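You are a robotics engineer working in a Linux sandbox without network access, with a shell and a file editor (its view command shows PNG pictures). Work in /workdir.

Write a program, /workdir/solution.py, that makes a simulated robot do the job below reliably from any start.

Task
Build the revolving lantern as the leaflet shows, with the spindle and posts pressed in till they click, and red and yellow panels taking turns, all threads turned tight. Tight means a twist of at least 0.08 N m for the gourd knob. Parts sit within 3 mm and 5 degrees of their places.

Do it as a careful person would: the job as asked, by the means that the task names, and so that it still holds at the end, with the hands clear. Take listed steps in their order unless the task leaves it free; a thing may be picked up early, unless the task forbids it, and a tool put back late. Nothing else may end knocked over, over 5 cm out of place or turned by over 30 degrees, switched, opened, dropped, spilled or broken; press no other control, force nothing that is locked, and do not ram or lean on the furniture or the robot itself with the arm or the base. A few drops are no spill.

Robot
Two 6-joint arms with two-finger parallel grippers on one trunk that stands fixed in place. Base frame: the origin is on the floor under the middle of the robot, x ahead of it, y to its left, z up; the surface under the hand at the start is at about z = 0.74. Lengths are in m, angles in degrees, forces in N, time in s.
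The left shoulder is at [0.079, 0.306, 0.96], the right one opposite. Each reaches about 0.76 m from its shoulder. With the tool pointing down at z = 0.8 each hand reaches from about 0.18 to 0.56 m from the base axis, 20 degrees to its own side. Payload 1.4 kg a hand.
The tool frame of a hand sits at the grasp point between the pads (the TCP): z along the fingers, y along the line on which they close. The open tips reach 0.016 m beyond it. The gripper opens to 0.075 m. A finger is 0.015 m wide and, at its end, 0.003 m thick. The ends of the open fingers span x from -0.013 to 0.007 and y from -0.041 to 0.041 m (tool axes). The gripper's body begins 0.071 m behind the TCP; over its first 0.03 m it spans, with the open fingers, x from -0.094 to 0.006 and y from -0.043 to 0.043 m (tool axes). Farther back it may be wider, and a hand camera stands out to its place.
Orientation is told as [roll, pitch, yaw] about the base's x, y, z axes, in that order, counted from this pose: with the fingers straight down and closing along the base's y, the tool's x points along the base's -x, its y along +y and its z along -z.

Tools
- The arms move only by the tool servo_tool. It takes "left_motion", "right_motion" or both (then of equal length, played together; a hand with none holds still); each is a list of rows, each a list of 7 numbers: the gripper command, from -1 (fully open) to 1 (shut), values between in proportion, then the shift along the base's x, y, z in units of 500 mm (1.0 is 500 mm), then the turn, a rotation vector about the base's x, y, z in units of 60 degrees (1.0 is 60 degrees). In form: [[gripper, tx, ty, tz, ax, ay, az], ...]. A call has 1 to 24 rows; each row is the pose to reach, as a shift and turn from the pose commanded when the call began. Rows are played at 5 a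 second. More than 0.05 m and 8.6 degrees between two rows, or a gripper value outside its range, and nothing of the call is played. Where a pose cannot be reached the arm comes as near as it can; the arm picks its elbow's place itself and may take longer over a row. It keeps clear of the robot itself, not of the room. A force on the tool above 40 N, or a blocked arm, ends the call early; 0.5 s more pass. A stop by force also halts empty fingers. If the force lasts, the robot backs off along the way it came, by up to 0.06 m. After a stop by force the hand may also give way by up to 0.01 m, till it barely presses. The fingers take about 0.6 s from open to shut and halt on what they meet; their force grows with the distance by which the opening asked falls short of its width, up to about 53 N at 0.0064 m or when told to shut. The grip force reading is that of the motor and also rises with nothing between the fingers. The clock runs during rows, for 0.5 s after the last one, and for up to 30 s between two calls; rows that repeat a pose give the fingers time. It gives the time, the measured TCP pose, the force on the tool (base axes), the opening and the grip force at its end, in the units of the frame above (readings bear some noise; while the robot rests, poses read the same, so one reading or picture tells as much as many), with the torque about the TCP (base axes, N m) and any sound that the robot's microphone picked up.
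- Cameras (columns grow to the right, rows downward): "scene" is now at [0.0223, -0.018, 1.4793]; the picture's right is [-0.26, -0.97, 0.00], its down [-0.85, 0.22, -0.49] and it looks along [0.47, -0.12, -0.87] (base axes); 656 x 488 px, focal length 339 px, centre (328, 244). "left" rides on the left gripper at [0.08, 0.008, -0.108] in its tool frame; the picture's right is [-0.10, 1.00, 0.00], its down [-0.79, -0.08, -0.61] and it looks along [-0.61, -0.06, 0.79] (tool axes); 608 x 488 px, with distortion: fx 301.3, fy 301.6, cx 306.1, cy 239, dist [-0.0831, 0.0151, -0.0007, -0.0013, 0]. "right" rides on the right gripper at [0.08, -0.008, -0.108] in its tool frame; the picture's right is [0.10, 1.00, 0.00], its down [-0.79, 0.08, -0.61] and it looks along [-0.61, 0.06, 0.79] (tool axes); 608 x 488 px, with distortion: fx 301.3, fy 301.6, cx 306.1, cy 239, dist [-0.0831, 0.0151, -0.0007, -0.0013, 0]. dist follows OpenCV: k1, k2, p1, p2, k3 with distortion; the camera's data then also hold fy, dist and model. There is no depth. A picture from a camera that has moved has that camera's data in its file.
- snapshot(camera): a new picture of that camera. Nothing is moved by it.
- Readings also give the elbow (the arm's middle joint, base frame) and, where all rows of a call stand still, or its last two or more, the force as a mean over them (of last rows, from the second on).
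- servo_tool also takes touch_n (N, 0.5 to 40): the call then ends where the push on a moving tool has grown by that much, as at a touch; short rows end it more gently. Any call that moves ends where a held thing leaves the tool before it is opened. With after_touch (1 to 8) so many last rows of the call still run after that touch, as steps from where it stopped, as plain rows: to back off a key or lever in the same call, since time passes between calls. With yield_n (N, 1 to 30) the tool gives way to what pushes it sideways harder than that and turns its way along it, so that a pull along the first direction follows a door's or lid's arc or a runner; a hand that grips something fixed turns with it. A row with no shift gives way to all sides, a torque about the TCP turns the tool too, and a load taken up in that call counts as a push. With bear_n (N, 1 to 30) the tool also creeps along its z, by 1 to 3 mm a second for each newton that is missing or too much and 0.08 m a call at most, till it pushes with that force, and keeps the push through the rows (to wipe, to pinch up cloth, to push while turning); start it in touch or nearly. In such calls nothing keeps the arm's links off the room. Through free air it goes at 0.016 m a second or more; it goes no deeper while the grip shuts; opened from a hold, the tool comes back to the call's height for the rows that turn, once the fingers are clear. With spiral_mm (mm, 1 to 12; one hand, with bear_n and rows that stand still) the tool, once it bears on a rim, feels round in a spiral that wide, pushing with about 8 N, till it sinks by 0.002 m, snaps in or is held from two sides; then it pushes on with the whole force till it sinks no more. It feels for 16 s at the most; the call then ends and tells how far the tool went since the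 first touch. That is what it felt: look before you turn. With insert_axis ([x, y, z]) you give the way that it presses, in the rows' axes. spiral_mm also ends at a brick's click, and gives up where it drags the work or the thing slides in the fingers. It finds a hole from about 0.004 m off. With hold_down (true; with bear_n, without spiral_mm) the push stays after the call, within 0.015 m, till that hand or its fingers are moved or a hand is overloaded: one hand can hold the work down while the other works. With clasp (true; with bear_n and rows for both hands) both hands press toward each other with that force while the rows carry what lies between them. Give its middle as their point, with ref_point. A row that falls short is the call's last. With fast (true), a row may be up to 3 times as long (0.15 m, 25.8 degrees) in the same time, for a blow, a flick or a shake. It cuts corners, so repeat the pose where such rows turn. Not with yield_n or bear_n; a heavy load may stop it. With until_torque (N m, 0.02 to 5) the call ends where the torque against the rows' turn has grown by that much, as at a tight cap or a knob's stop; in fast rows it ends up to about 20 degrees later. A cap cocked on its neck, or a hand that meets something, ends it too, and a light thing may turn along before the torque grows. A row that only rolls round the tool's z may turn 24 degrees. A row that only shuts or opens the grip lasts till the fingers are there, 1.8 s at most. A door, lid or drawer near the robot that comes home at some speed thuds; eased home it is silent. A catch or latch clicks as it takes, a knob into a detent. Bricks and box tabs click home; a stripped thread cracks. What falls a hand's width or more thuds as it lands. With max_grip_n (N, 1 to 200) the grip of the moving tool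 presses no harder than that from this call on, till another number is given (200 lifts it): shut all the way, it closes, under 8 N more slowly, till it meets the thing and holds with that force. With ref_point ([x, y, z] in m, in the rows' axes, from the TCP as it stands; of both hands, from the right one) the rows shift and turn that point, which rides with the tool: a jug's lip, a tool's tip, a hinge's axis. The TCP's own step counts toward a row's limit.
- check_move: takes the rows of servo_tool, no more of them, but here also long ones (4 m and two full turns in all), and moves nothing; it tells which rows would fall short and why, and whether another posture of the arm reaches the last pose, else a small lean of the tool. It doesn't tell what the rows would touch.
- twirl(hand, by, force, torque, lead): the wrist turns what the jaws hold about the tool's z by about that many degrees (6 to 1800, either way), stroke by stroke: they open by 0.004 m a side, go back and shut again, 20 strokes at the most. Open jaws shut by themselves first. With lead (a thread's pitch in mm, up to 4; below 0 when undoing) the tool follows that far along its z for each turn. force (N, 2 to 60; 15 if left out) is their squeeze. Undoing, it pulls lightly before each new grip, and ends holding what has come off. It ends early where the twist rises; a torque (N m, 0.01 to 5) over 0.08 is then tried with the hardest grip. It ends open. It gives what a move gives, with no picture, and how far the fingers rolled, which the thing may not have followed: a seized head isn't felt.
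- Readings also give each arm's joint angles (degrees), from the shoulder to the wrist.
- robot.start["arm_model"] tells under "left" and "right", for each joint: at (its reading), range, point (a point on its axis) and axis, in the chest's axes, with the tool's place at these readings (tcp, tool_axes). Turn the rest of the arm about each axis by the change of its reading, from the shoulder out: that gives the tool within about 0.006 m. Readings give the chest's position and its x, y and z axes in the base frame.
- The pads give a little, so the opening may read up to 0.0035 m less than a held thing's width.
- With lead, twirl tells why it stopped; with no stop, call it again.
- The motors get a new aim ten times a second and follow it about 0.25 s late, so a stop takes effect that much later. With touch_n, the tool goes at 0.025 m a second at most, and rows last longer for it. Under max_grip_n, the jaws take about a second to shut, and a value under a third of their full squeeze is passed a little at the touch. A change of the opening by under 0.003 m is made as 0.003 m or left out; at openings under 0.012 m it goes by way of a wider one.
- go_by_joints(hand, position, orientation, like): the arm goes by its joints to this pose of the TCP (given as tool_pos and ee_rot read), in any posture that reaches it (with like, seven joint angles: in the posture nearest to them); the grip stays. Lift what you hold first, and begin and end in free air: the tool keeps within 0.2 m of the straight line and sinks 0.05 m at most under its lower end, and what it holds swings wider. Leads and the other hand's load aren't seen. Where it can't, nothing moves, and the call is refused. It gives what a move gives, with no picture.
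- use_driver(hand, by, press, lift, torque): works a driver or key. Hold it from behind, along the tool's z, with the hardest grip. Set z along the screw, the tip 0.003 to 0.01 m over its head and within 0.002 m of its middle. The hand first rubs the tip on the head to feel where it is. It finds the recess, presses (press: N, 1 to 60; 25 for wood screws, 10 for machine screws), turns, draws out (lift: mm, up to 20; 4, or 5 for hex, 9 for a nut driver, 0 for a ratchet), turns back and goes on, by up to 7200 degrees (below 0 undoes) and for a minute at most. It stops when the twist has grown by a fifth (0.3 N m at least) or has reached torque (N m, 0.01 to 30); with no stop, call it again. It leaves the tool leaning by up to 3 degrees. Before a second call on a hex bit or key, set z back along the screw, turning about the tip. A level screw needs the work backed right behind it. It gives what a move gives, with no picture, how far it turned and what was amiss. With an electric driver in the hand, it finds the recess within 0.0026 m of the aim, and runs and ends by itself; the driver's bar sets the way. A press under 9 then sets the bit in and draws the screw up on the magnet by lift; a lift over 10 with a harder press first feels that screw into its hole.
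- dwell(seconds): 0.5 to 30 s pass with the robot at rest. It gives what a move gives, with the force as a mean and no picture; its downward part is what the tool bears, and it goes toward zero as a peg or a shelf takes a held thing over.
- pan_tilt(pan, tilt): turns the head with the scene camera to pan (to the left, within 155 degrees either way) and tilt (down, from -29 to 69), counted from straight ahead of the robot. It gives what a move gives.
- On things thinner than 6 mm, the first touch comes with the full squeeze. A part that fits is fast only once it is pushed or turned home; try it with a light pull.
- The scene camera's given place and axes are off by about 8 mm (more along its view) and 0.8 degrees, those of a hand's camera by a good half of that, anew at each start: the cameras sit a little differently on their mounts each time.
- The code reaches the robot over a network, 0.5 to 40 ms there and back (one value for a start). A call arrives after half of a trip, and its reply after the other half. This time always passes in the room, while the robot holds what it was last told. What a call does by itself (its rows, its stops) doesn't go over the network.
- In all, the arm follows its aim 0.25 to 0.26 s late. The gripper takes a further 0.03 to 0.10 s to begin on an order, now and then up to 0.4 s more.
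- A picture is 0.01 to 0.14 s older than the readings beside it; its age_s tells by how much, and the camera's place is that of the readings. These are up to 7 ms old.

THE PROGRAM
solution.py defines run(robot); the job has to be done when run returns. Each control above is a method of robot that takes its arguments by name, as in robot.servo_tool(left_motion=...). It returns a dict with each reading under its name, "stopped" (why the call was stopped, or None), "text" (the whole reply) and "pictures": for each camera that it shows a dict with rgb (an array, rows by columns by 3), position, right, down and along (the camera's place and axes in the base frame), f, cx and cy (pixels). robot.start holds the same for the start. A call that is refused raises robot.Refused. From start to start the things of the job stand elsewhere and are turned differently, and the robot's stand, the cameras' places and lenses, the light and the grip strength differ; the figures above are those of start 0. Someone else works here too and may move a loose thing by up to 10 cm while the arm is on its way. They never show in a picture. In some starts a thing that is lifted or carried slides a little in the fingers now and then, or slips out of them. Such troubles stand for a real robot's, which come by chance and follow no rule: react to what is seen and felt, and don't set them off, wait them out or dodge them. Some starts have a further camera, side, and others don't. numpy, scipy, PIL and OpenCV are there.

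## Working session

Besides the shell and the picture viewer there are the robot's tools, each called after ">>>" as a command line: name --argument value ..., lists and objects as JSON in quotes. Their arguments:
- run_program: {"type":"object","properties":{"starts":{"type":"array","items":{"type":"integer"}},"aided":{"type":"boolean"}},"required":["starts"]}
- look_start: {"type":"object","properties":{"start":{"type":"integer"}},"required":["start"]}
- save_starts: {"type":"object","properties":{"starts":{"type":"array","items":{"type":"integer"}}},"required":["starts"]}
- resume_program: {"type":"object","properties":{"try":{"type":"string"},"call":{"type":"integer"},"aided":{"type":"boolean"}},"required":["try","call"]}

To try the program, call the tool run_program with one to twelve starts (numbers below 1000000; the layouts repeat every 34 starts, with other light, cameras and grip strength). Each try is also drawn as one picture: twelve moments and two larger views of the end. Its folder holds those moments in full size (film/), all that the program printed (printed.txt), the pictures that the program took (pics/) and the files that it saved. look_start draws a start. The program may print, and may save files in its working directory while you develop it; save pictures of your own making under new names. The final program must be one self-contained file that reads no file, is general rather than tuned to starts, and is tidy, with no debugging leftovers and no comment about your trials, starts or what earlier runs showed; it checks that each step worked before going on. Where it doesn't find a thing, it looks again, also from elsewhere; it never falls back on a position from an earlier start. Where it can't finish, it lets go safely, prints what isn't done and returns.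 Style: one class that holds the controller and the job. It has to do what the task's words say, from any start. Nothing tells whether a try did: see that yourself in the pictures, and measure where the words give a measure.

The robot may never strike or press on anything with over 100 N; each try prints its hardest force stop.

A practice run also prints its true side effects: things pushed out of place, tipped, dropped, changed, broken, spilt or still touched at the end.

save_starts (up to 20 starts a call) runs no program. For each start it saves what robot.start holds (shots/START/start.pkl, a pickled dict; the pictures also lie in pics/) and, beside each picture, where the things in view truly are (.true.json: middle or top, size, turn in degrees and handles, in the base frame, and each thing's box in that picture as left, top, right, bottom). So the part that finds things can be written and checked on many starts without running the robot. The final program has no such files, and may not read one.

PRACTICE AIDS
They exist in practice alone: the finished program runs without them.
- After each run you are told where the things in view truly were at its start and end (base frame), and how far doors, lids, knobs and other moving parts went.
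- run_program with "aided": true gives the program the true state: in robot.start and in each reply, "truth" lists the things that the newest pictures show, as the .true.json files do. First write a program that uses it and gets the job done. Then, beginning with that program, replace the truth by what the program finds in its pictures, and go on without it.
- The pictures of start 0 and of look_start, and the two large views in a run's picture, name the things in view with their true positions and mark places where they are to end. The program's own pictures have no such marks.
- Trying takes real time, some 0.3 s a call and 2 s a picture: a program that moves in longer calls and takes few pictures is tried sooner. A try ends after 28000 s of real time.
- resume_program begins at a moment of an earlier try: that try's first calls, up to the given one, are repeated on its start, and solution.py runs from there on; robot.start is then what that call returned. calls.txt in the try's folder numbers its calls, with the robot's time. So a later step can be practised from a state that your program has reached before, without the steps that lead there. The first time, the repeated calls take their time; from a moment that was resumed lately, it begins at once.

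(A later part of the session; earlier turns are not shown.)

```bash
cd /workdir && cat src/e_arm.py
```

```text
# ---------------------------------------------------------------- the arms

JOINT_LOW = np.array([-148, -88, 25, -88, 2, -118.0])
JOINT_HIGH = np.array([173, 118, 175, 88, 178, 118.0])
JOINT_STIFFNESS = np.array([80, 80, 80, 10, 10, 10.0])
FULL_OPENING = 0.075
TOOL_NOISE = doubt_of(0.6, 0.1)
IN_GRIP = doubt_of([2.0, 0.3, 2.0], [0.4, 2.0, 0.4])
ROUND_IN_GRIP = doubt_of([2.0, 0.3, 2.0], 0.3)
SLID_IN_GRIP = doubt_of([6.0, 0.5, 6.0], [1.0, 7.0, 1.0])

# Sections of a finger, from its root to its end: z, then its span in x and in y outside the gap.
FINGER = np.array([[-62, -60, 7.3, 5.2, 22.1], [-52, -74.3, 7.3, 5.2, 22.1],
                   [-9.3, -24.2, 4.7, -0.2, 7.3], [15.5, -6.8, 5.1, 0, 2.9]])

# Balls (x, y, z, radius) that fill the gripper's body, its motor and its camera.
HAND_BALLS = np.array(
    [(x, y, -85, 16) for x in (-80, -62, -44, -26, -8) for y in (-31, -10, 10, 31)]
    + [(-44, 0, -118, 34), (-44, 0, -152, 34), (12, 0, -132, 16), (36, 0, -132, 16),
       (60, 0, -132, 16), (90, 0, -122, 31)]) * MM


def links(hand, joints):
    """The frames of the arm's foot, of its links and of its tool, as the readings have them."""
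    side, angles = SIDE[hand], joints.T
    return list(accumulate([
        shift(0.06 + 0 * angles[0], 0.3 * side, 0.92),
        turn(z=-side * angles[0]) @ shift(0.02, 0, 0.04),
        turn(y=angles[1]) @ shift(0, 0, 0.264),
        turn(y=angles[2] - 90) @ shift(0.245, 0, 0.06),
        turn(y=angles[3] - 90) @ shift(0, 0, -0.074),
        turn(x=side * (angles[4] - 90)),
        turn(z=side * angles[5]) @ shift(-0.044, 0, -0.1663) @ FINGERS_DOWN], np.matmul))


def solve(hand, poses):
    """The joint angles for tool poses; a pose that is too far leaves the elbow straight."""
    side, upper, fore = SIDE[hand], 0.264, np.hypot(0.245, 0.06)
    wrist = poses @ FINGERS_DOWN @ shift(0.044, 0, 0.1663)
    x, y, z = (wrist[..., :3, 3] - (0.06, 0.3 * side, 0.96)).T
    swing = np.arctan2(y, x)
    axes = turn(z=-swing / DEG) @ wrist
    tilt = np.arctan2(axes[..., 0, 2], axes[..., 2, 2])
    out, up = np.hypot(x, y) - 0.02 + 0.074 * np.sin(tilt), z + 0.074 * np.cos(tilt)
    bend = np.arccos(np.clip((out ** 2 + up ** 2 - upper ** 2 - fore ** 2) / (2 * upper * fore), -1, 1))
    shoulder = np.arctan2(out, up) - np.arctan2(fore * np.sin(bend), upper + fore * np.cos(bend))
    elbow = bend + np.arctan2(0.06, 0.245)
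    return np.stack([-side * swing, shoulder, elbow, tilt - shoulder - elbow + np.pi,
                     np.pi / 2 - side * np.arcsin(np.clip(axes[..., 1, 2], -1, 1)),
                     side * np.arctan2(axes[..., 1, 0], axes[..., 1, 1])], -1) / DEG


def joint_margin(joints):
    return np.minimum(joints - JOINT_LOW, JOINT_HIGH - joints).min(-1)


def outreach(joints):
    """How far (m) the wrist stands out ahead of the shoulder."""
    frames = links("left", joints)
    return (inverse(frames[1]) @ frames[4])[..., 0, 3]


def pushing(hand, read, force):
    """The pose to command so that the soft arm, held back at this reading, gives this force."""
    joints = solve(hand, read)
    levers = (links(hand, joints + 0.01 * np.eye(6))[-1][:, :3, 3] - read[:3, 3]) / (0.01 * DEG)
    return links(hand, joints + levers @ force / JOINT_STIFFNESS / DEG)[-1]


def error_rows(hand, joints):
    """How the tool's true pose leaves its reading with each unknown fault of the arm.

    The faults, each scaled to a standard deviation of one, are offsets of the joints, errors
    that vary round the joints, and small misplacements of the foot, the links and the tool.
    """
    frames = links(hand, joints)
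    relative = inverse(frames[-1]) @ np.array(frames)
    axes = relative[..., :3, :3]
    twists = np.zeros(axes.shape[:-2] + (6, 6))
    twists[..., :3, :3] = twists[..., 3:, 3:] = axes
    twists[..., :3, 3:] = np.cross(relative[..., :3, 3:], axes, axis=-2)
    turns = np.stack([twists[k, ..., axis] for k, axis in enumerate((5, 4, 4, 4, 3, 5))], -1) * DEG
    angles = joints[..., None, :] * DEG
    return np.concatenate(
        [turns * size for size in (2.5, 0.35 * np.sin(angles), 0.35 * np.cos(angles),
                                   0.12 * np.sin(2 * angles), 0.12 * np.cos(2 * angles))]
        + [twists[0] * spread(10, 0.8), twists[6] * spread(0.8, 0.15)]
        + [twist * spread(0.7, 0.12) for twist in twists[1:6]], -1)


def read_pose(reply, hand):
    pose = shift(*reply[hand + "_tool_pos"])
    pose[:3, :3] = Rotation.from_euler("xyz", reply[hand + "_ee_rot"], degrees=True).as_matrix()
    return pose @ FINGERS_DOWN


def finger_solids(opening):
    solids = [solid("finger", rectangle(-94, 8, -46, 46), -110, -60, traced=False)]
    gap = opening / 2 / MM
    for side in (1, -1):
        outlines = [rectangle(x0, x1, *sorted([side * (gap + y0), side * (gap + y1)]))
                    for _, x0, x1, y0, y1 in FINGER]
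        solids += [solid("finger", outlines[k], FINGER[k, 0], FINGER[k + 1, 0], outlines[k + 1],
                         traced=k > 0) for k in range(3)]
    return solids


def hand_balls(opening):
    """Balls (x, y, z, radius) that fill the hand, in the tool's axes."""
    balls = []
    for z in (14, 8, 1, -7, -16, -27, -40, -54):
        x0, x1, y0, y1 = (np.interp(z, FINGER[:, 0], column) for column in FINGER.T[1:])
        radius = (y1 - y0) / 2
        balls += [(x, side * (opening / 2 / MM + y0 + radius), z, radius) for side in (1, -1)
                  for x in np.linspace(x0 + radius, x1 - radius, 3 if z > -5 else 5)]
    return np.r_[np.array(balls) * MM, HAND_BALLS]


def make_arm(hand, start):
    """What is known of an arm: its readings, its true pose, its faults and its camera."""
    read = read_pose(start, hand)
    tool = frame(read.copy())
    mount = inverse(read) @ camera_pose(start["pictures"][hand])
    return Record(name=hand, tool=tool, mount=mount, grip=frame(np.eye(4), tool, doubt=IN_GRIP),
                  eye=frame(mount.copy(), tool, doubt=doubt_of([2.5, 2.5, 4.5], 0.45)),
                  read=read, command=read, sag=np.zeros((2, 3)), joints=solve(hand, read),
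                  width=FULL_OPENING, opening=FULL_OPENING, load=None, plan=None,
                  faults=np.zeros(72), fault_doubt=np.eye(72),
                  remainder=np.zeros(6), looked_at=np.zeros(6))


def misreading(arm, joints):
    """The twist from the tool's reading to its true pose; near the last look it is known best."""
    nearness = np.exp(-(((joints - arm.looked_at) / 30) ** 2).sum(-1, keepdims=True))
    return error_rows(arm.name, joints) @ arm.faults + nearness * arm.remainder


def true_pose(arm, joints):
    return links(arm.name, joints)[-1] @ from_twist(misreading(arm, joints))


def reading_for(arm, poses):
    """What the tool reads when it truly stands at these poses."""
    reads = poses
    for _ in range(2):
        reads = poses @ inverse(from_twist(misreading(arm, solve(arm.name, reads))))
    return reads


def joints_for(arm, poses):
    return solve(arm.name, reading_for(arm, poses))


def set_reading(arm, read):
    arm.read, arm.joints = read, solve(arm.name, read)
    rows = error_rows(arm.name, arm.joints)
    arm.tool.pose = true_pose(arm, arm.joints)
    arm.tool.doubt = rows @ arm.fault_doubt @ rows.T + TOOL_NOISE


def learn_faults(arm, covariance):
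    """Updates the arm's faults from the tool's pose as a fit has left it, with its covariance."""
    rows, twist = error_rows(arm.name, arm.joints), to_twist(inverse(arm.read) @ arm.tool.pose)
    gain = arm.fault_doubt @ rows.T @ inverse(arm.tool.doubt)
    arm.faults = arm.faults + gain @ (twist - rows @ arm.faults)
    arm.fault_doubt = arm.fault_doubt - 0.9 * gain @ (arm.tool.doubt - covariance) @ gain.T
    arm.remainder, arm.looked_at = twist - rows @ arm.faults, arm.joints


# ---------------------------------------------------------------- keeping clear

def hulls_of(things):
    """The things' hulls as they stand now, each with its bounding box in the base frame."""
    hulls = []
    for thing in things:
        for part in thing.hulls:
            pose = placed(thing) @ part.pose
            extent = abs(pose[:3, :3]) @ (part.half + (part.radius, part.radius, 0))
            hulls.append(Record(pose=pose, half=part.half, radius=part.radius,
                                low=pose[:3, 3] - extent, high=pose[:3, 3] + extent))
    return hulls


def arm_balls(arm, joints, opening, load=None):
    """Balls that fill forearm, wrist and hand at these joint angles, and the skin of the load."""
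    frames = links(arm.name, joints)
    balls = hand_balls(opening)
    if load is not None:
        skin = carry(arm.grip.pose @ load.pose, load.skin)
        balls = np.r_[balls, np.c_[skin, np.zeros(len(skin))]]
    centres = [carry(frames[3], [[-0.18, 0, 0], [-0.12, 0, 0], [-0.06, 0, 0], [0, 0, 0]]),
               carry(frames[4], [[0, 0, 0], [0.05, 0, 0]]),
               carry(true_pose(arm, joints), balls[:, :3])]
    return np.concatenate(centres, -2), np.r_[np.full(6, 0.05), balls[:, 3]]


def arm_hulls(arm, joints):
    """Coarse hulls round an arm, for the other one to keep clear of."""
    frames = links(arm.name, joints)
    spots = [(frames[2], (0, 0, -0.13), 80), (frames[2], (0, 0, 0), 85), (frames[3], (-0.16, 0, 0), 80),
             (frames[3], (-0.08, 0, 0), 80), (frames[3], (0, 0, 0), 90), (frames[4], (0.025, 0, 0), 105),
             (frames[6], (-0.04, 0, -0.1), 95), (frames[6], (-0.02, 0, -0.03), 75),
             (frames[6], (0.08, 0, -0.125), 65)]
    return hulls_of(Record(parent=None, pose=shift(*carry(pose, point)), hulls=[hull(0, 0, -size, size, size)])
                    for pose, point, size in spots)


def gaps_to(hulls, centres, radii, far=0.04):
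    """The distance of each ball from the nearest hull, up to far."""
    points, sizes = centres.reshape(-1, 3), np.broadcast_to(radii, centres.shape[:-1]).ravel()
    low, high = (points.T - sizes - far).copy(), (points.T + sizes + far).copy()
    gaps = np.full(len(points), far)
    for part in hulls:
        near = np.flatnonzero(((low < part.high[:, None]) & (high > part.low[:, None])).all(0))
        if len(near):
            x, y, z = (abs((points[near] - part.pose[:3, 3]) @ part.pose[:3, :3]) - part.half).T
            flat = np.hypot(x.clip(0), y.clip(0)) + np.maximum(x, y).clip(max=0) - part.radius
            distance = np.hypot(flat.clip(0), z.clip(0)) + np.maximum(flat, z).clip(max=0)
            gaps[near] = np.minimum(gaps[near], distance - sizes[near])
    return gaps.reshape(centres.shape[:-1])


def clearance(arm, joints, hulls, opening, load=None):
    """How far the arm and its load stay from the hulls and the table at these joint angles."""
    centres, radii = arm_balls(arm, joints, opening, load)
    return np.minimum(gaps_to(hulls, centres, radii), centres[..., 2] - radii - TABLE).min(-1)


def joint_distance(start, end):
    """Roughly how far (m) the farthest part of the hand goes between two sets of joint angles."""
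    return np.linalg.norm((end - start) * DEG * (0.45, 0.4, 0.4, 0.3, 0.25, 0.15), axis=-1)


def find_route(arm, goal, hulls, opening):
    """Joint angles by which the arm gets to the goal with room to spare, or None."""
    ends = np.array([arm.joints, goal])
    at_ends = clearance(arm, ends, hulls, opening, arm.load).clip(max=0.008) - 0.002

    def spare_room(joints):
        away = (joint_distance(ends, joints[:, None]) - 0.04).clip(0)
        needed = (at_ends + 0.2 * away).min(1).clip(max=0.022)
        return clearance(arm, joints, hulls, opening, arm.load) - needed

    def is_free(start, end):
        return spare_room(np.linspace(start, end, int(joint_distance(start, end) / 0.014) + 2)).min() > 0

    if is_free(*ends):
        return ends
    generator = np.random.default_rng(0)
    lifts = shift(z=np.array([0.02, 0.04, 0.07, 0.11, 0.16, 0.21]))
    extra = np.concatenate([solve(arm.name, lifts @ links(arm.name, end)[-1]) for end in ends])
    for size in (0.5, 1.0, 1.6):
        shares = generator.uniform(-0.2, 1.2, (50, 1)).clip(0, 1)
        scatter = generator.normal((0, -16, -12, 6, 0, 0), (14, 14, 14, 18, 8, 25), (50, 6))
        extra = np.r_[extra, ends[0] + shares * (goal - ends[0]) + size * scatter]
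        extra = extra[(joint_margin(extra) > 3) & (outreach(extra) > 0.09) & (spare_room(extra) > 0)]
        nodes = np.r_[ends, extra]
        crowding = 3 - clearance(arm, nodes, hulls, opening, arm.load) / 0.016
        costs = joint_distance(nodes, nodes[:, None]) * np.maximum(crowding, crowding[:, None]) + 0.02
        costs[0, 1] = costs[1, 0] = np.inf
        checked = set()
        for _ in range(300):
            total, following = dijkstra(costs, indices=1, return_predecessors=True)
            if not np.isfinite(total[0]):
                break
            route = [0]
            while route[-1] != 1:
                route.append(following[route[-1]])
            for leg in zip(route, route[1:]):
                if leg not in checked and not is_free(*nodes[list(leg)]):
                    costs[leg] = costs[leg[::-1]] = np.inf
                    break
                checked.add(leg)
            else:
                return nodes[route]
    return None


def in_steps(poses, pace=1.0):
    """Thins out a dense row of poses to steps that the servo takes, easing into the last one."""
    lengths = np.linalg.norm(np.diff(poses[:, :3, 3], axis=0), axis=1)
    angles = Rotation.from_matrix(poses[1:, :3, :3] @ np.swapaxes(poses[:-1, :3, :3], 1, 2)).magnitude()
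    effort = np.r_[0, np.cumsum(np.maximum(lengths / 0.046, angles / DEG / 8) + 1e-9)] / pace
    marks = np.interp(np.linspace(0, effort[-1], int(effort[-1]) + 2)[1:], effort, np.arange(len(poses)))
    before = np.minimum(marks.astype(int), len(poses) - 2)
    return [blend(poses[k], poses[k + 1], mark - k) for k, mark in zip(before, marks)]
```

```bash
cd /workdir && sed -n 1,460p src/f_job.py
```

```text
# ---------------------------------------------------------------- the job

ALL_ROUND = np.arange(0, 360, 15)
LANTERN_SITE = np.array([0.32, -0.06, TABLE])
LOOKOUTS = [(0.6, -0.42), (0.62, -0.17), (0.35, -0.6), (0.24, -0.3), (0.22, -0.05), (0.25, 0.3),
            (0.6, 0.2)]


def upright(yaws):
    return turn(z=np.asarray(yaws))


def lying(middle, height):
    """Resting poses of a thing on its side, from the heights (mm) of its middle and of its axis."""
    return upright(ALL_ROUND) @ shift(-middle * MM, 0, height * MM) @ turn(y=90)


# For each kind of thing: the region (x0, x1, y0, y1) and the resting poses it is looked for in.
WHOLE_TABLE = (0.15, 0.8, -0.8, 0.5)
SEARCH = {
    "base": ((0.2, 0.65, -0.4, 0.35), upright(range(-30, 30, 10))),
    "post rack": ((0.35, 0.65, -0.1, 0.6), upright([0])),
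    "panel rack": ((0.35, 0.65, -0.65, 0.05), upright([0])),
    "crown": ((0.15, 0.7, -0.3, 0.6), upright(range(0, 60, 8))),
    "rotor": (WHOLE_TABLE, np.r_[upright([0]), lying(25, 52)[::2]]),
    "leaflet": ((0.45, 0.85, -0.45, 0.45), upright(range(-32, 33, 4))),
    "ring": (WHOLE_TABLE, upright(range(0, 120, 20))),
    "knob": (WHOLE_TABLE, np.r_[lying(16, 14), upright([0])]),
    "spindle": (WHOLE_TABLE, lying(55, 5.9)),
    "post": (WHOLE_TABLE, lying(78, 9.1) @ turn(z=30)),
    "panel": (WHOLE_TABLE, lying(62, 1.5) @ turn(z=90)),
}


def grasps(height, yaws, pitches, width, opening, approach, lift=30, back=0, at=(0, 0), ranked=True):
    """Ways to take a part, coming down on it; if ranked, the first pitch is best. Lengths are in mm."""
    yaw, pitch = grid(yaws, pitches)
    poses = tool_pose(np.r_[at, height] * MM, yaw, pitch) @ shift((-pitch / 6).clip(0, 4) * MM, 0, -back * MM)
    return Record(poses=poses, costs=ranked * abs(pitch - pitches[0]) / 10, width=width * MM,
                  opening=opening * MM, approach=approach * MM, lift=lift * MM)


GRASPS = {
    "base": grasps(36.5, ALL_ROUND, (0, -10, -20), 22, 50, 35, 10),
    "spindle": grasps(113, (-30, -15, 0, 15, 30), (-22, -15, -30, -38), 4.3, 21, 42),
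    "ring": grasps(19, ALL_ROUND, (18, 22), 56, 75, 45),
    "rotor": grasps(70, ALL_ROUND, (-5, -15, -25, -35, 5), 16.4, 50, 36),
    "post": grasps(128, CORNERS, (-20, -10, -27, -34), 18, 30, 55),
    "panel": grasps(113, (0, 180), (-25, -18, -12, -32, -40), 3, 22, 40, 35),
    "crown": grasps(28, ALL_ROUND, (-10, 0, -20, -30), 29.2, 56, 45),
    "knob": grasps(23, ALL_ROUND, (0,), 28, 50, 50),
}
SLANTS = (-50, 50, -47, 47, -54, 54)
FROM_THE_SIDE = (90, -90, 75, -75, 105, -105, 60, -60, 120, -120, 130, -130)

# Ways to take a part that lies on its side so that the same hold can set it upright.
RIGHTING = {
    "spindle": grasps(78, (0, 180), SLANTS, 11.8, 30, 40, back=17, ranked=False),
    "rotor": grasps(68, (0, 180), SLANTS, 16.4, 44, 40, ranked=False),
    "post": grasps(118, (-30, 150), SLANTS, 19.4, 40, 40, back=13, ranked=False),
    "knob": grasps(15, (0, 180), SLANTS, 28, 48, 40, back=8, ranked=False),
}

# Ways to take a part that is badly placed, only to set it down again at a better spot.
FETCHING = {
    "spindle": [grasps(52, (0, 180), FROM_THE_SIDE, 11.8, 30, 40, back=14, ranked=False)],
    "ring": [grasps(20, ALL_ROUND, (0, -15, -25, -35), 56, 75, 45)]
    + [grasps(25, range(0, 360, 8), (-20, 0, -30, -38, -44), 8.6, 24, 40, back=9, at=candle)
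       for candle in polygon(19, 3)],
    "post": [grasps(78, (-30, 150), FROM_THE_SIDE, 19.4, 40, 40, back=11, ranked=False)],
    "knob": [grasps(15, (0, 180), FROM_THE_SIDE, 28, 48, 40, back=8, ranked=False)],
}


def fitting(height, clear, entry, yaws=ALL_ROUND, radius=0.0, clicks=False):
    """How a part goes on: its seats, and the heights (mm) over them where it is free and where it enters."""
    return Record(seats=shift(radius, 0, height * MM) @ upright(yaws), clear=clear * MM,
                  entry=entry * MM, clicks=clicks)


FITTINGS = {
    "spindle": fitting(18.3, 14.7, 14.7, clicks=True),
    "ring": fitting(18, 126, 15),
    "rotor": fitting(77.7, 66, 18),
    "post": fitting(18.5, 13.2, 13.2, CORNERS + 30, SOCKET_RADIUS, clicks=True),
    "panel": fitting(31.8, 134, 128, (90, -90), APOTHEM * MM),
    "crown": fitting(159.7, 15, 15, CORNERS),
    "knob": fitting(39.7, 4, 4),
}
RACK_FITTING = fitting(0, 19, 19)
IN_SEAT = doubt_of(2.0, 2.0)
KNOB_HOME = 34.2 * MM
KNOB_PITCH = 1.0 * MM
KNOB_TWIST = 0.16


def strain(joints):
    """A cost that grows toward the joints' limits, and is infinite close to them."""
    margin = joint_margin(joints)
    return np.where(margin > 3, ((18 - margin).clip(0) / 10) ** 2 + (joints[..., 5] / 100) ** 2, np.inf)


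def crowding(room):
    """A cost that grows as the room round the hand shrinks, and is infinite when none is left."""
    return np.where(room > 0.0015, ((0.016 - room).clip(0) / 0.008) ** 2, np.inf)


def screened(hulls, eyes, targets):
    """Whether a hull lies in the line of sight from each eye to its target."""
    return gaps_to(hulls, np.linspace(eyes, targets, 16, axis=-2)[..., :-2, :], 0, 0.003).min(-1) < 0.002


def parked(hand):
    return tool_pose((0.2, 0.53 * SIDE[hand], 1.0), 45 * SIDE[hand], -10)


def raised(pose, height):
    return shift(z=height) @ pose


def apart(pose, other):
    return np.linalg.norm(pose[..., :3, 3] - other[..., :3, 3], axis=-1)


def tally(things):
    """How many edge points of these things the last fit has found, and how many were in view."""
    return np.sum([(thing.count, thing.total) for thing in things], axis=0)


def agrees(things):
    """Whether the last fit has found these things, but for one at most that may have been moved."""
    whole = tally(things)
    rests = [whole - tally([thing for thing in things if rides_on(thing, root)])
             for root in things if root.parent is None and root.seen < 0.25]
    return whole[0] > 0.4 * whole[1] or any(count > 0.55 * total > 40 for count, total in rests)


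def offset_from(seat, thing):
    return (placed(thing) - placed(seat))[:3, 3]


def holding_at(arm, seat, height=0.0):
    """Where the arm's tool stands when its load is this high over a seat."""
    return raised(placed(seat), height) @ inverse(arm.grip.pose @ arm.load.pose)


def lose(thing, seats):
    """Gives up a thing's place; it may yet be found in one of these seats, if it was right over it."""
    thing.haunts = [seat for seat in seats
                    if seat.parent is not None and np.hypot(*offset_from(seat, thing)[:2]) < 0.01]
    hang(thing, None)
    thing.known = False


def turning_poses(arm, point):
    """The longest clockwise turn that the hand, pointing down, can make at a point; 2 degrees apart."""
    poses = tool_pose(point, np.arange(300, -300, -2.0))
    able = joint_margin(joints_for(arm, poses)) > 6
    if not able.any():
        raise RuntimeError(f"the {arm.name} hand can't turn the knob")
    runs = np.split(np.arange(len(poses)), np.flatnonzero(np.diff(able)) + 1)
    return poses[max(runs, key=lambda run: able[run].sum())]


class LanternBuilder:
    """Controls the two arms and does the job. A step that goes wrong raises RuntimeError."""

    def __init__(self, robot):
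        self.robot = robot
        self.arms = {hand: make_arm(hand, robot.start) for hand in SIDE}
        self.kit = make_kit()
        self.base = self.kit["base"]
        self.clicked = False
        self.redness = {f"panel {k + 1}": 0.0 for k in range(6)}
        self.pressed_in = set()
        self.note(robot.start)

    # ------------------------------------------------------------ moving

    def note(self, reply):
        """Takes over the readings of a reply."""
        self.reply = reply
        self.clicked |= any(word in str(reply.get("heard")) for word in ("snap", "click"))
        for hand, arm in self.arms.items():
            arm.width = reply[hand + "_gripper_width"]
            arm.tool.solids = finger_solids(arm.width)
            set_reading(arm, read_pose(reply, hand))
        return reply

    def servo(self, arm, commands, **options):
        """Plays these commanded poses as rows; returns whether all of them were played."""
        jaws = 1 - 2 * arm.opening / FULL_OPENING
        for first in range(0, len(commands), 24):
            steps = [step_between(arm.command, pose) for pose in commands[first:first + 24]]
            rows = [[jaws, *(offset / 0.5), *(rotation / 60)] for offset, rotation in steps]
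            reply = self.note(self.robot.servo_tool(
                **{arm.name + "_motion": np.array(rows).tolist()}, **options))
            stopped = reply["stopped"] or any("out of reach" in key for key in reply)
            if stopped:
                arm.command, arm.sag = arm.read, np.zeros((2, 3))
            else:
                arm.command = commands[first + len(rows) - 1]
            self.check_load(arm)
            if stopped:
                return False
        return True

    def check_load(self, arm):
        thing = arm.load
        if thing is not None and arm.width < 0.3 * arm.plan.ways.width:
            arm.load = None
            lose(thing, arm.plan.seats)
            raise RuntimeError(f"the {thing.name} has slipped out of the fingers")

    def move(self, arm, *poses, pace=1.0, rest=0, touching=False, **options):
        """Moves the tool in straight lines through true poses, then rests for some rows.

        Unless something may be touching, what the arm stays behind is taken as its sag.
        """
        commands = [arm.command]
        for pose in poses:
            commands += in_steps(np.array([commands[-1], stepped(reading_for(arm, pose), arm.sag)]), pace)
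        done = self.servo(arm, commands[1:] + commands[-1:] * rest, **options)
        if not touching:
            arm.sag += 0.8 * (step_between(arm.read, arm.command) - arm.sag)
        return done

    def free_route(self, arm, pose, opening):
        """Joint angles by which the arm gets to a pose, clear of everything known; or None."""
        goal, other, width = joints_for(arm, pose), self.other(arm), max(arm.width, opening)
        hulls = arm_hulls(other, other.joints)
        if joint_margin(goal) < 0 or gaps_to(hulls, *arm_balls(arm, goal, width, arm.load)).min() <= 0:
            return None
        return find_route(arm, goal, hulls + self.hulls(arm.tool), width)

    def try_travel(self, arm, pose, opening=0.0):
        """Takes the tool to a pose, opening empty fingers on the way; False if no way is free."""
        route = self.free_route(arm, pose, opening)
        if route is None:
            return False
        if opening and arm.load is None:
            arm.opening = opening
        commands = [arm.command]
        for start, end in zip(route, route[1:]):
            reads = links(arm.name, np.linspace(start, end, 24)[1:])[-1]
            commands += in_steps(np.array(commands[-1:] + [stepped(read, arm.sag) for read in reads]))
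        if not self.servo(arm, commands[1:] + commands[-1:]):
            raise RuntimeError(f"the {arm.name} hand was stopped on its way")
        arm.sag += 0.5 * (step_between(arm.read, arm.command) - arm.sag)
        return True

    def travel(self, arm, pose, opening=0.0):
        """Takes the tool to a pose; if the other arm is in the way, that one is parked first."""
        other = self.other(arm)
        if not (self.try_travel(arm, pose, opening)
                or self.try_travel(other, parked(other.name)) and self.try_travel(arm, pose, opening)):
            raise RuntimeError(f"the {arm.name} hand finds no free way")

    def settle(self, arm, pose, point=(0, 0, 0), tolerance=0.0005, tries=4):
        """Corrects the tool till a point that rides with it stands over its place."""
        for _ in range(tries):
            miss = carry(pose, point) - carry(arm.tool.pose, point)
            if np.hypot(*miss[:2]) < tolerance and abs(miss[2]) < 0.002:
                break
            self.move(arm, pose)

    def set_jaws(self, arm, opening, **options):
        arm.opening = opening
        self.servo(arm, [arm.command], **options)

    def park(self, arm):
        if apart(arm.tool.pose, parked(arm.name)) > 0.05:
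            self.travel(arm, parked(arm.name))

    def other(self, arm):
        return self.arms["left" if arm.name == "right" else "right"]

    def empty_hands(self, y):
        """The arms that hold nothing, the one nearer to this side first."""
        arms = [arm for arm in self.arms.values() if arm.load is None]
        return sorted(arms, key=lambda arm: -SIDE[arm.name] * y)

    def things(self):
        """The things whose places are known."""
        return [thing for thing in self.kit.values() if is_known(thing)]

    def family(self, root):
        return [root] + [thing for thing in self.kit.values()
                         if thing is not root and rides_on(thing, root)]

    def hulls(self, but=None):
        return hulls_of(thing for thing in self.things() if not rides_on(thing, but))

    # ------------------------------------------------------------ seeing

    def hand_view(self, arm):
        picture = self.robot.snapshot(camera=arm.name)["pictures"][arm.name]
        return make_view(picture, arm.eye, [each.tool for each in self.arms.values()] + self.things())

    def scene_view(self):
        picture = self.robot.snapshot(camera="scene")["pictures"]["scene"]
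        eye = frame(camera_pose(picture), doubt=doubt_of([6, 6, 10], 0.6))
        view = make_view(picture, eye, self.things())
        fit([(view, view.bodies)], [eye], search=True)
        return view

    def look(self, arm, *loose, watched=False):
        """Takes a picture with the hand's camera and corrects the arm, its load and the things.

        When watched, the other hand's picture of the same moment is fitted along with it.
        """
        arms = [arm, self.other(arm)] if watched else [arm]
        views = [self.hand_view(each) for each in arms]
        around = [thing for thing in self.things() if thing.kind not in ("trunk", "leaflet")
                  and not any(rides_on(thing, each.grip) for each in self.arms.values())]
        movable = [thing for thing in around if thing.parent is None or any(thing is it for it in loose)]
        free = [each.tool for each in arms] + movable
        priors = [item.pose.copy() for item in free]
        rough_fit(views[0], around, [arm.tool] + movable)
        if watched:
            rough_fit(views[1], around, [arms[1].tool])
        held, gripped, slid = [], [], []
        if arm.load is not None:
            held, gripped, slid = [arm.load], [arm.grip], [self.find_load(arm, views)]
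        covariance = fit([(view, around + held) for view in views], free + gripped, priors + slid)
        if agrees(around):
            for k, each in enumerate(arms):
                learn_faults(each, covariance[6 * k:6 * k + 6, 6 * k:6 * k + 6])
        else:
            for item, prior in zip(free + gripped, priors + slid):
                item.pose = prior
        return views[0]

    def find_load(self, arm, views):
        """Fits the load in the fingers, also as if it had slid; returns where it is expected there."""
        grip, sights = arm.grip, [(view, [arm.load]) for view in views[::-1]]
        before, doubt, fits = grip.pose, grip.doubt, []
        for merit, grip.doubt in ((1.12, doubt), (1.0, SLID_IN_GRIP)):
            grip.pose = before
            fit(sights, [grip], search=True, reaches=(4, 2.5, 2))
            fits.append((merit * (arm.load.count + 20) * arm.load.seen, grip.pose))
        slid = fits[1][0] > fits[0][0]
        grip.pose, grip.doubt = fits[int(slid)][1], doubt
        return grip.pose if slid else before

    def confirm(self, arm, thing, watched=False):
        """Looks, and makes sure that a thing, and all loose things in plain view, are where they were."""
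        place = frame(thing.pose, thing.parent)
        view = self.look(arm, thing, watched=watched)
        missing = thing.count < 0.25 * thing.total - 5
        for root in self.things():
            if root.parent is None and root.kind in GRASPS:
                (count, total), needed, pose = tally(self.family(root)), rides_on(thing, root), root.pose
                if count <= 0.5 * total if needed else count < 0.25 * total > 25:
                    moved = self.find(view, root, pose) and apart(pose, root.pose) > 0.004
                    if moved and (needed or root.seen > 0.5) or needed and not root.known:
                        raise RuntimeError(f"the {root.name} is not where it was")
                    root.pose, root.known = pose, True
        if missing and thing.parent is not None:
            lose(thing, [place])
            raise RuntimeError(f"the {thing.name} is not seen in its place")

    def viewpoint(self, arm, targets, hulls, distances, across=None):
        """A free tool pose from which the hand's camera sees these points, best across a heading."""
        uniform, count = np.random.default_rng(0).uniform, 3000
        poses = tool_pose((0, 0, 0), uniform(-180, 180, count), uniform(-45, 10, count))
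        sights = np.c_[uniform(-0.55, -0.2, count), uniform(-0.35, 0.35, count), np.ones(count)]
        sights = np.einsum("nij,nj->ni", poses[:, :3, :3], sights)
        sights /= np.linalg.norm(sights, axis=1, keepdims=True)
        distance = uniform(*distances, count)
        eyes = targets.mean(0) - distance[:, None] * sights
        poses[:, :3, 3] = eyes - poses[:, :3, :3] @ arm.eye.pose[:3, 3]
        joints = solve(arm.name, poses)
        costs = strain(joints) + 10 * distance + joint_distance(arm.joints, joints)
        costs[(outreach(joints) < 0.1) | (poses[:, 0, 3] < 0.13)] = np.inf
        if across is not None:
            costs += 4 * (sights @ turn(z=across)[:3, 0]) ** 2 + 4 * sights[:, 2] ** 2
        for best in np.argsort(costs)[:1200].reshape(4, -1):
            joints = joints_for(arm, poses[best])
            totals = (costs[best] + strain(joints) + 5 * screened(hulls, eyes[best, None], targets).mean(1)
                      + crowding(clearance(arm, joints, hulls, FULL_OPENING) - 0.024))
            if np.isfinite(totals.min()):
                return poses[best[totals.argmin()]]
        return None

    def inspect(self, targets, *loose, arm=None):
        """Looks at these points from a distance; returns the view, or None if no hand can."""
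        for arm in [arm] if arm else self.empty_hands(targets[:, 1].mean()):
            self.park(self.other(arm))
            spot = self.viewpoint(arm, targets, self.hulls(), (0.26, 0.45))
            if spot is not None and self.try_travel(arm, spot, FULL_OPENING):
                return self.look(arm, *loose)
        return None

    def watch(self, arm, poses, target):
        """Brings the other hand to where it sees from the side what this one does at the last pose."""
        watcher, hulls = self.other(arm), self.hulls()
        for pose in poses:
            for rise in (0, 0.08):
                hulls += arm_hulls(arm, joints_for(arm, raised(pose, rise)))
        spot = self.viewpoint(watcher, target[None], hulls, (0.24, 0.5), heading(poses[-1]))
        if spot is None or not self.try_travel(watcher, spot, FULL_OPENING):
            self.park(watcher)

    def find(self, view, thing, near=None):
        """Looks for a thing in this view, all over the table or near a pose; returns whether it is found."""
        (region, rests), bodies = SEARCH[thing.kind], self.family(thing)
        before = thing.pose
        if thing is self.base:
            rests = turn(z=heading(before)) @ rests
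        if thing.kind == "panel rack" and not any(self.redness.values()):
            view = red_as_yellow(view)
        if near is not None:
            region = np.repeat(near[:2, 3], 2) + (-0.13, 0.13, -0.13, 0.13)
        guesses = locate(view, bodies, region, rests, 0.008 if thing.kind == "leaflet" else 0.004)
        others = [body for body in view.bodies if not rides_on(body, thing)]
        view.bodies[:], fits = others + bodies, []
        for score, pose in guesses[:6]:
            if score >= 0.7 * guesses[0][0]:
                thing.pose, thing.doubt = pose, on_table(pose, 5, 5)
                fit([(view, bodies)], [thing], search=True, reaches=(4, 3, 2))
                fits.append((thing.seen * thing.count * np.sqrt(score), thing.seen, score, thing.pose))
        _, thing.seen, score, thing.pose = max(fits, key=lambda entry: entry[0])
        thing.doubt = on_table(thing.pose)
        thing.known = score > 0.2 and (thing.seen > 0.3 or thing.kind == "leaflet")
        if not thing.known:
            thing.pose, view.bodies[:] = before, others
        return thing.known

    def sort_panels(self, view):
        """Adds what a view shows of the panels' colours; the three reddest count as red."""
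        for name in self.redness:
            self.redness[name] += redness(view, self.kit[name])
        for rank, name in enumerate(sorted(self.redness, key=self.redness.get)):
            self.kit[name].solids[1].colour = "yellow" if rank < 3 else "red"

    def survey(self):
        """Finds the things on the table from the head, and ties each arm's readings to them."""
        for hand, arm in self.arms.items():
            view = make_view(self.robot.start["pictures"][hand], arm.eye, [arm.tool])
            fit([(view, [arm.tool])], [arm.eye], search=True)
            self.park(arm)
        view = self.scene_view()
        for name in ("base", "post rack", "panel rack", "crown", "rotor", "leaflet", "ring", "knob"):
            self.find(view, self.kit[name])
        self.sort_panels(view)
        bodies = [thing for thing in self.things() if thing.kind != "trunk"]
        roots = [thing for thing in bodies if thing.parent is None]
        for thing in roots:
            thing.doubt = 25 * thing.doubt
        fit([(view, bodies)], [view.eye] + roots, reaches=(3, 2, 2))
        for thing in roots:
            thing.doubt = thing.doubt / 25
        for name in ("base", "post rack", "panel rack"):
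            self.seek(self.kit[name])
        for arm in self.arms.values():
            view = self.inspect(self.base.pose[None, :3, 3], arm=arm)
            if view is not None:
```

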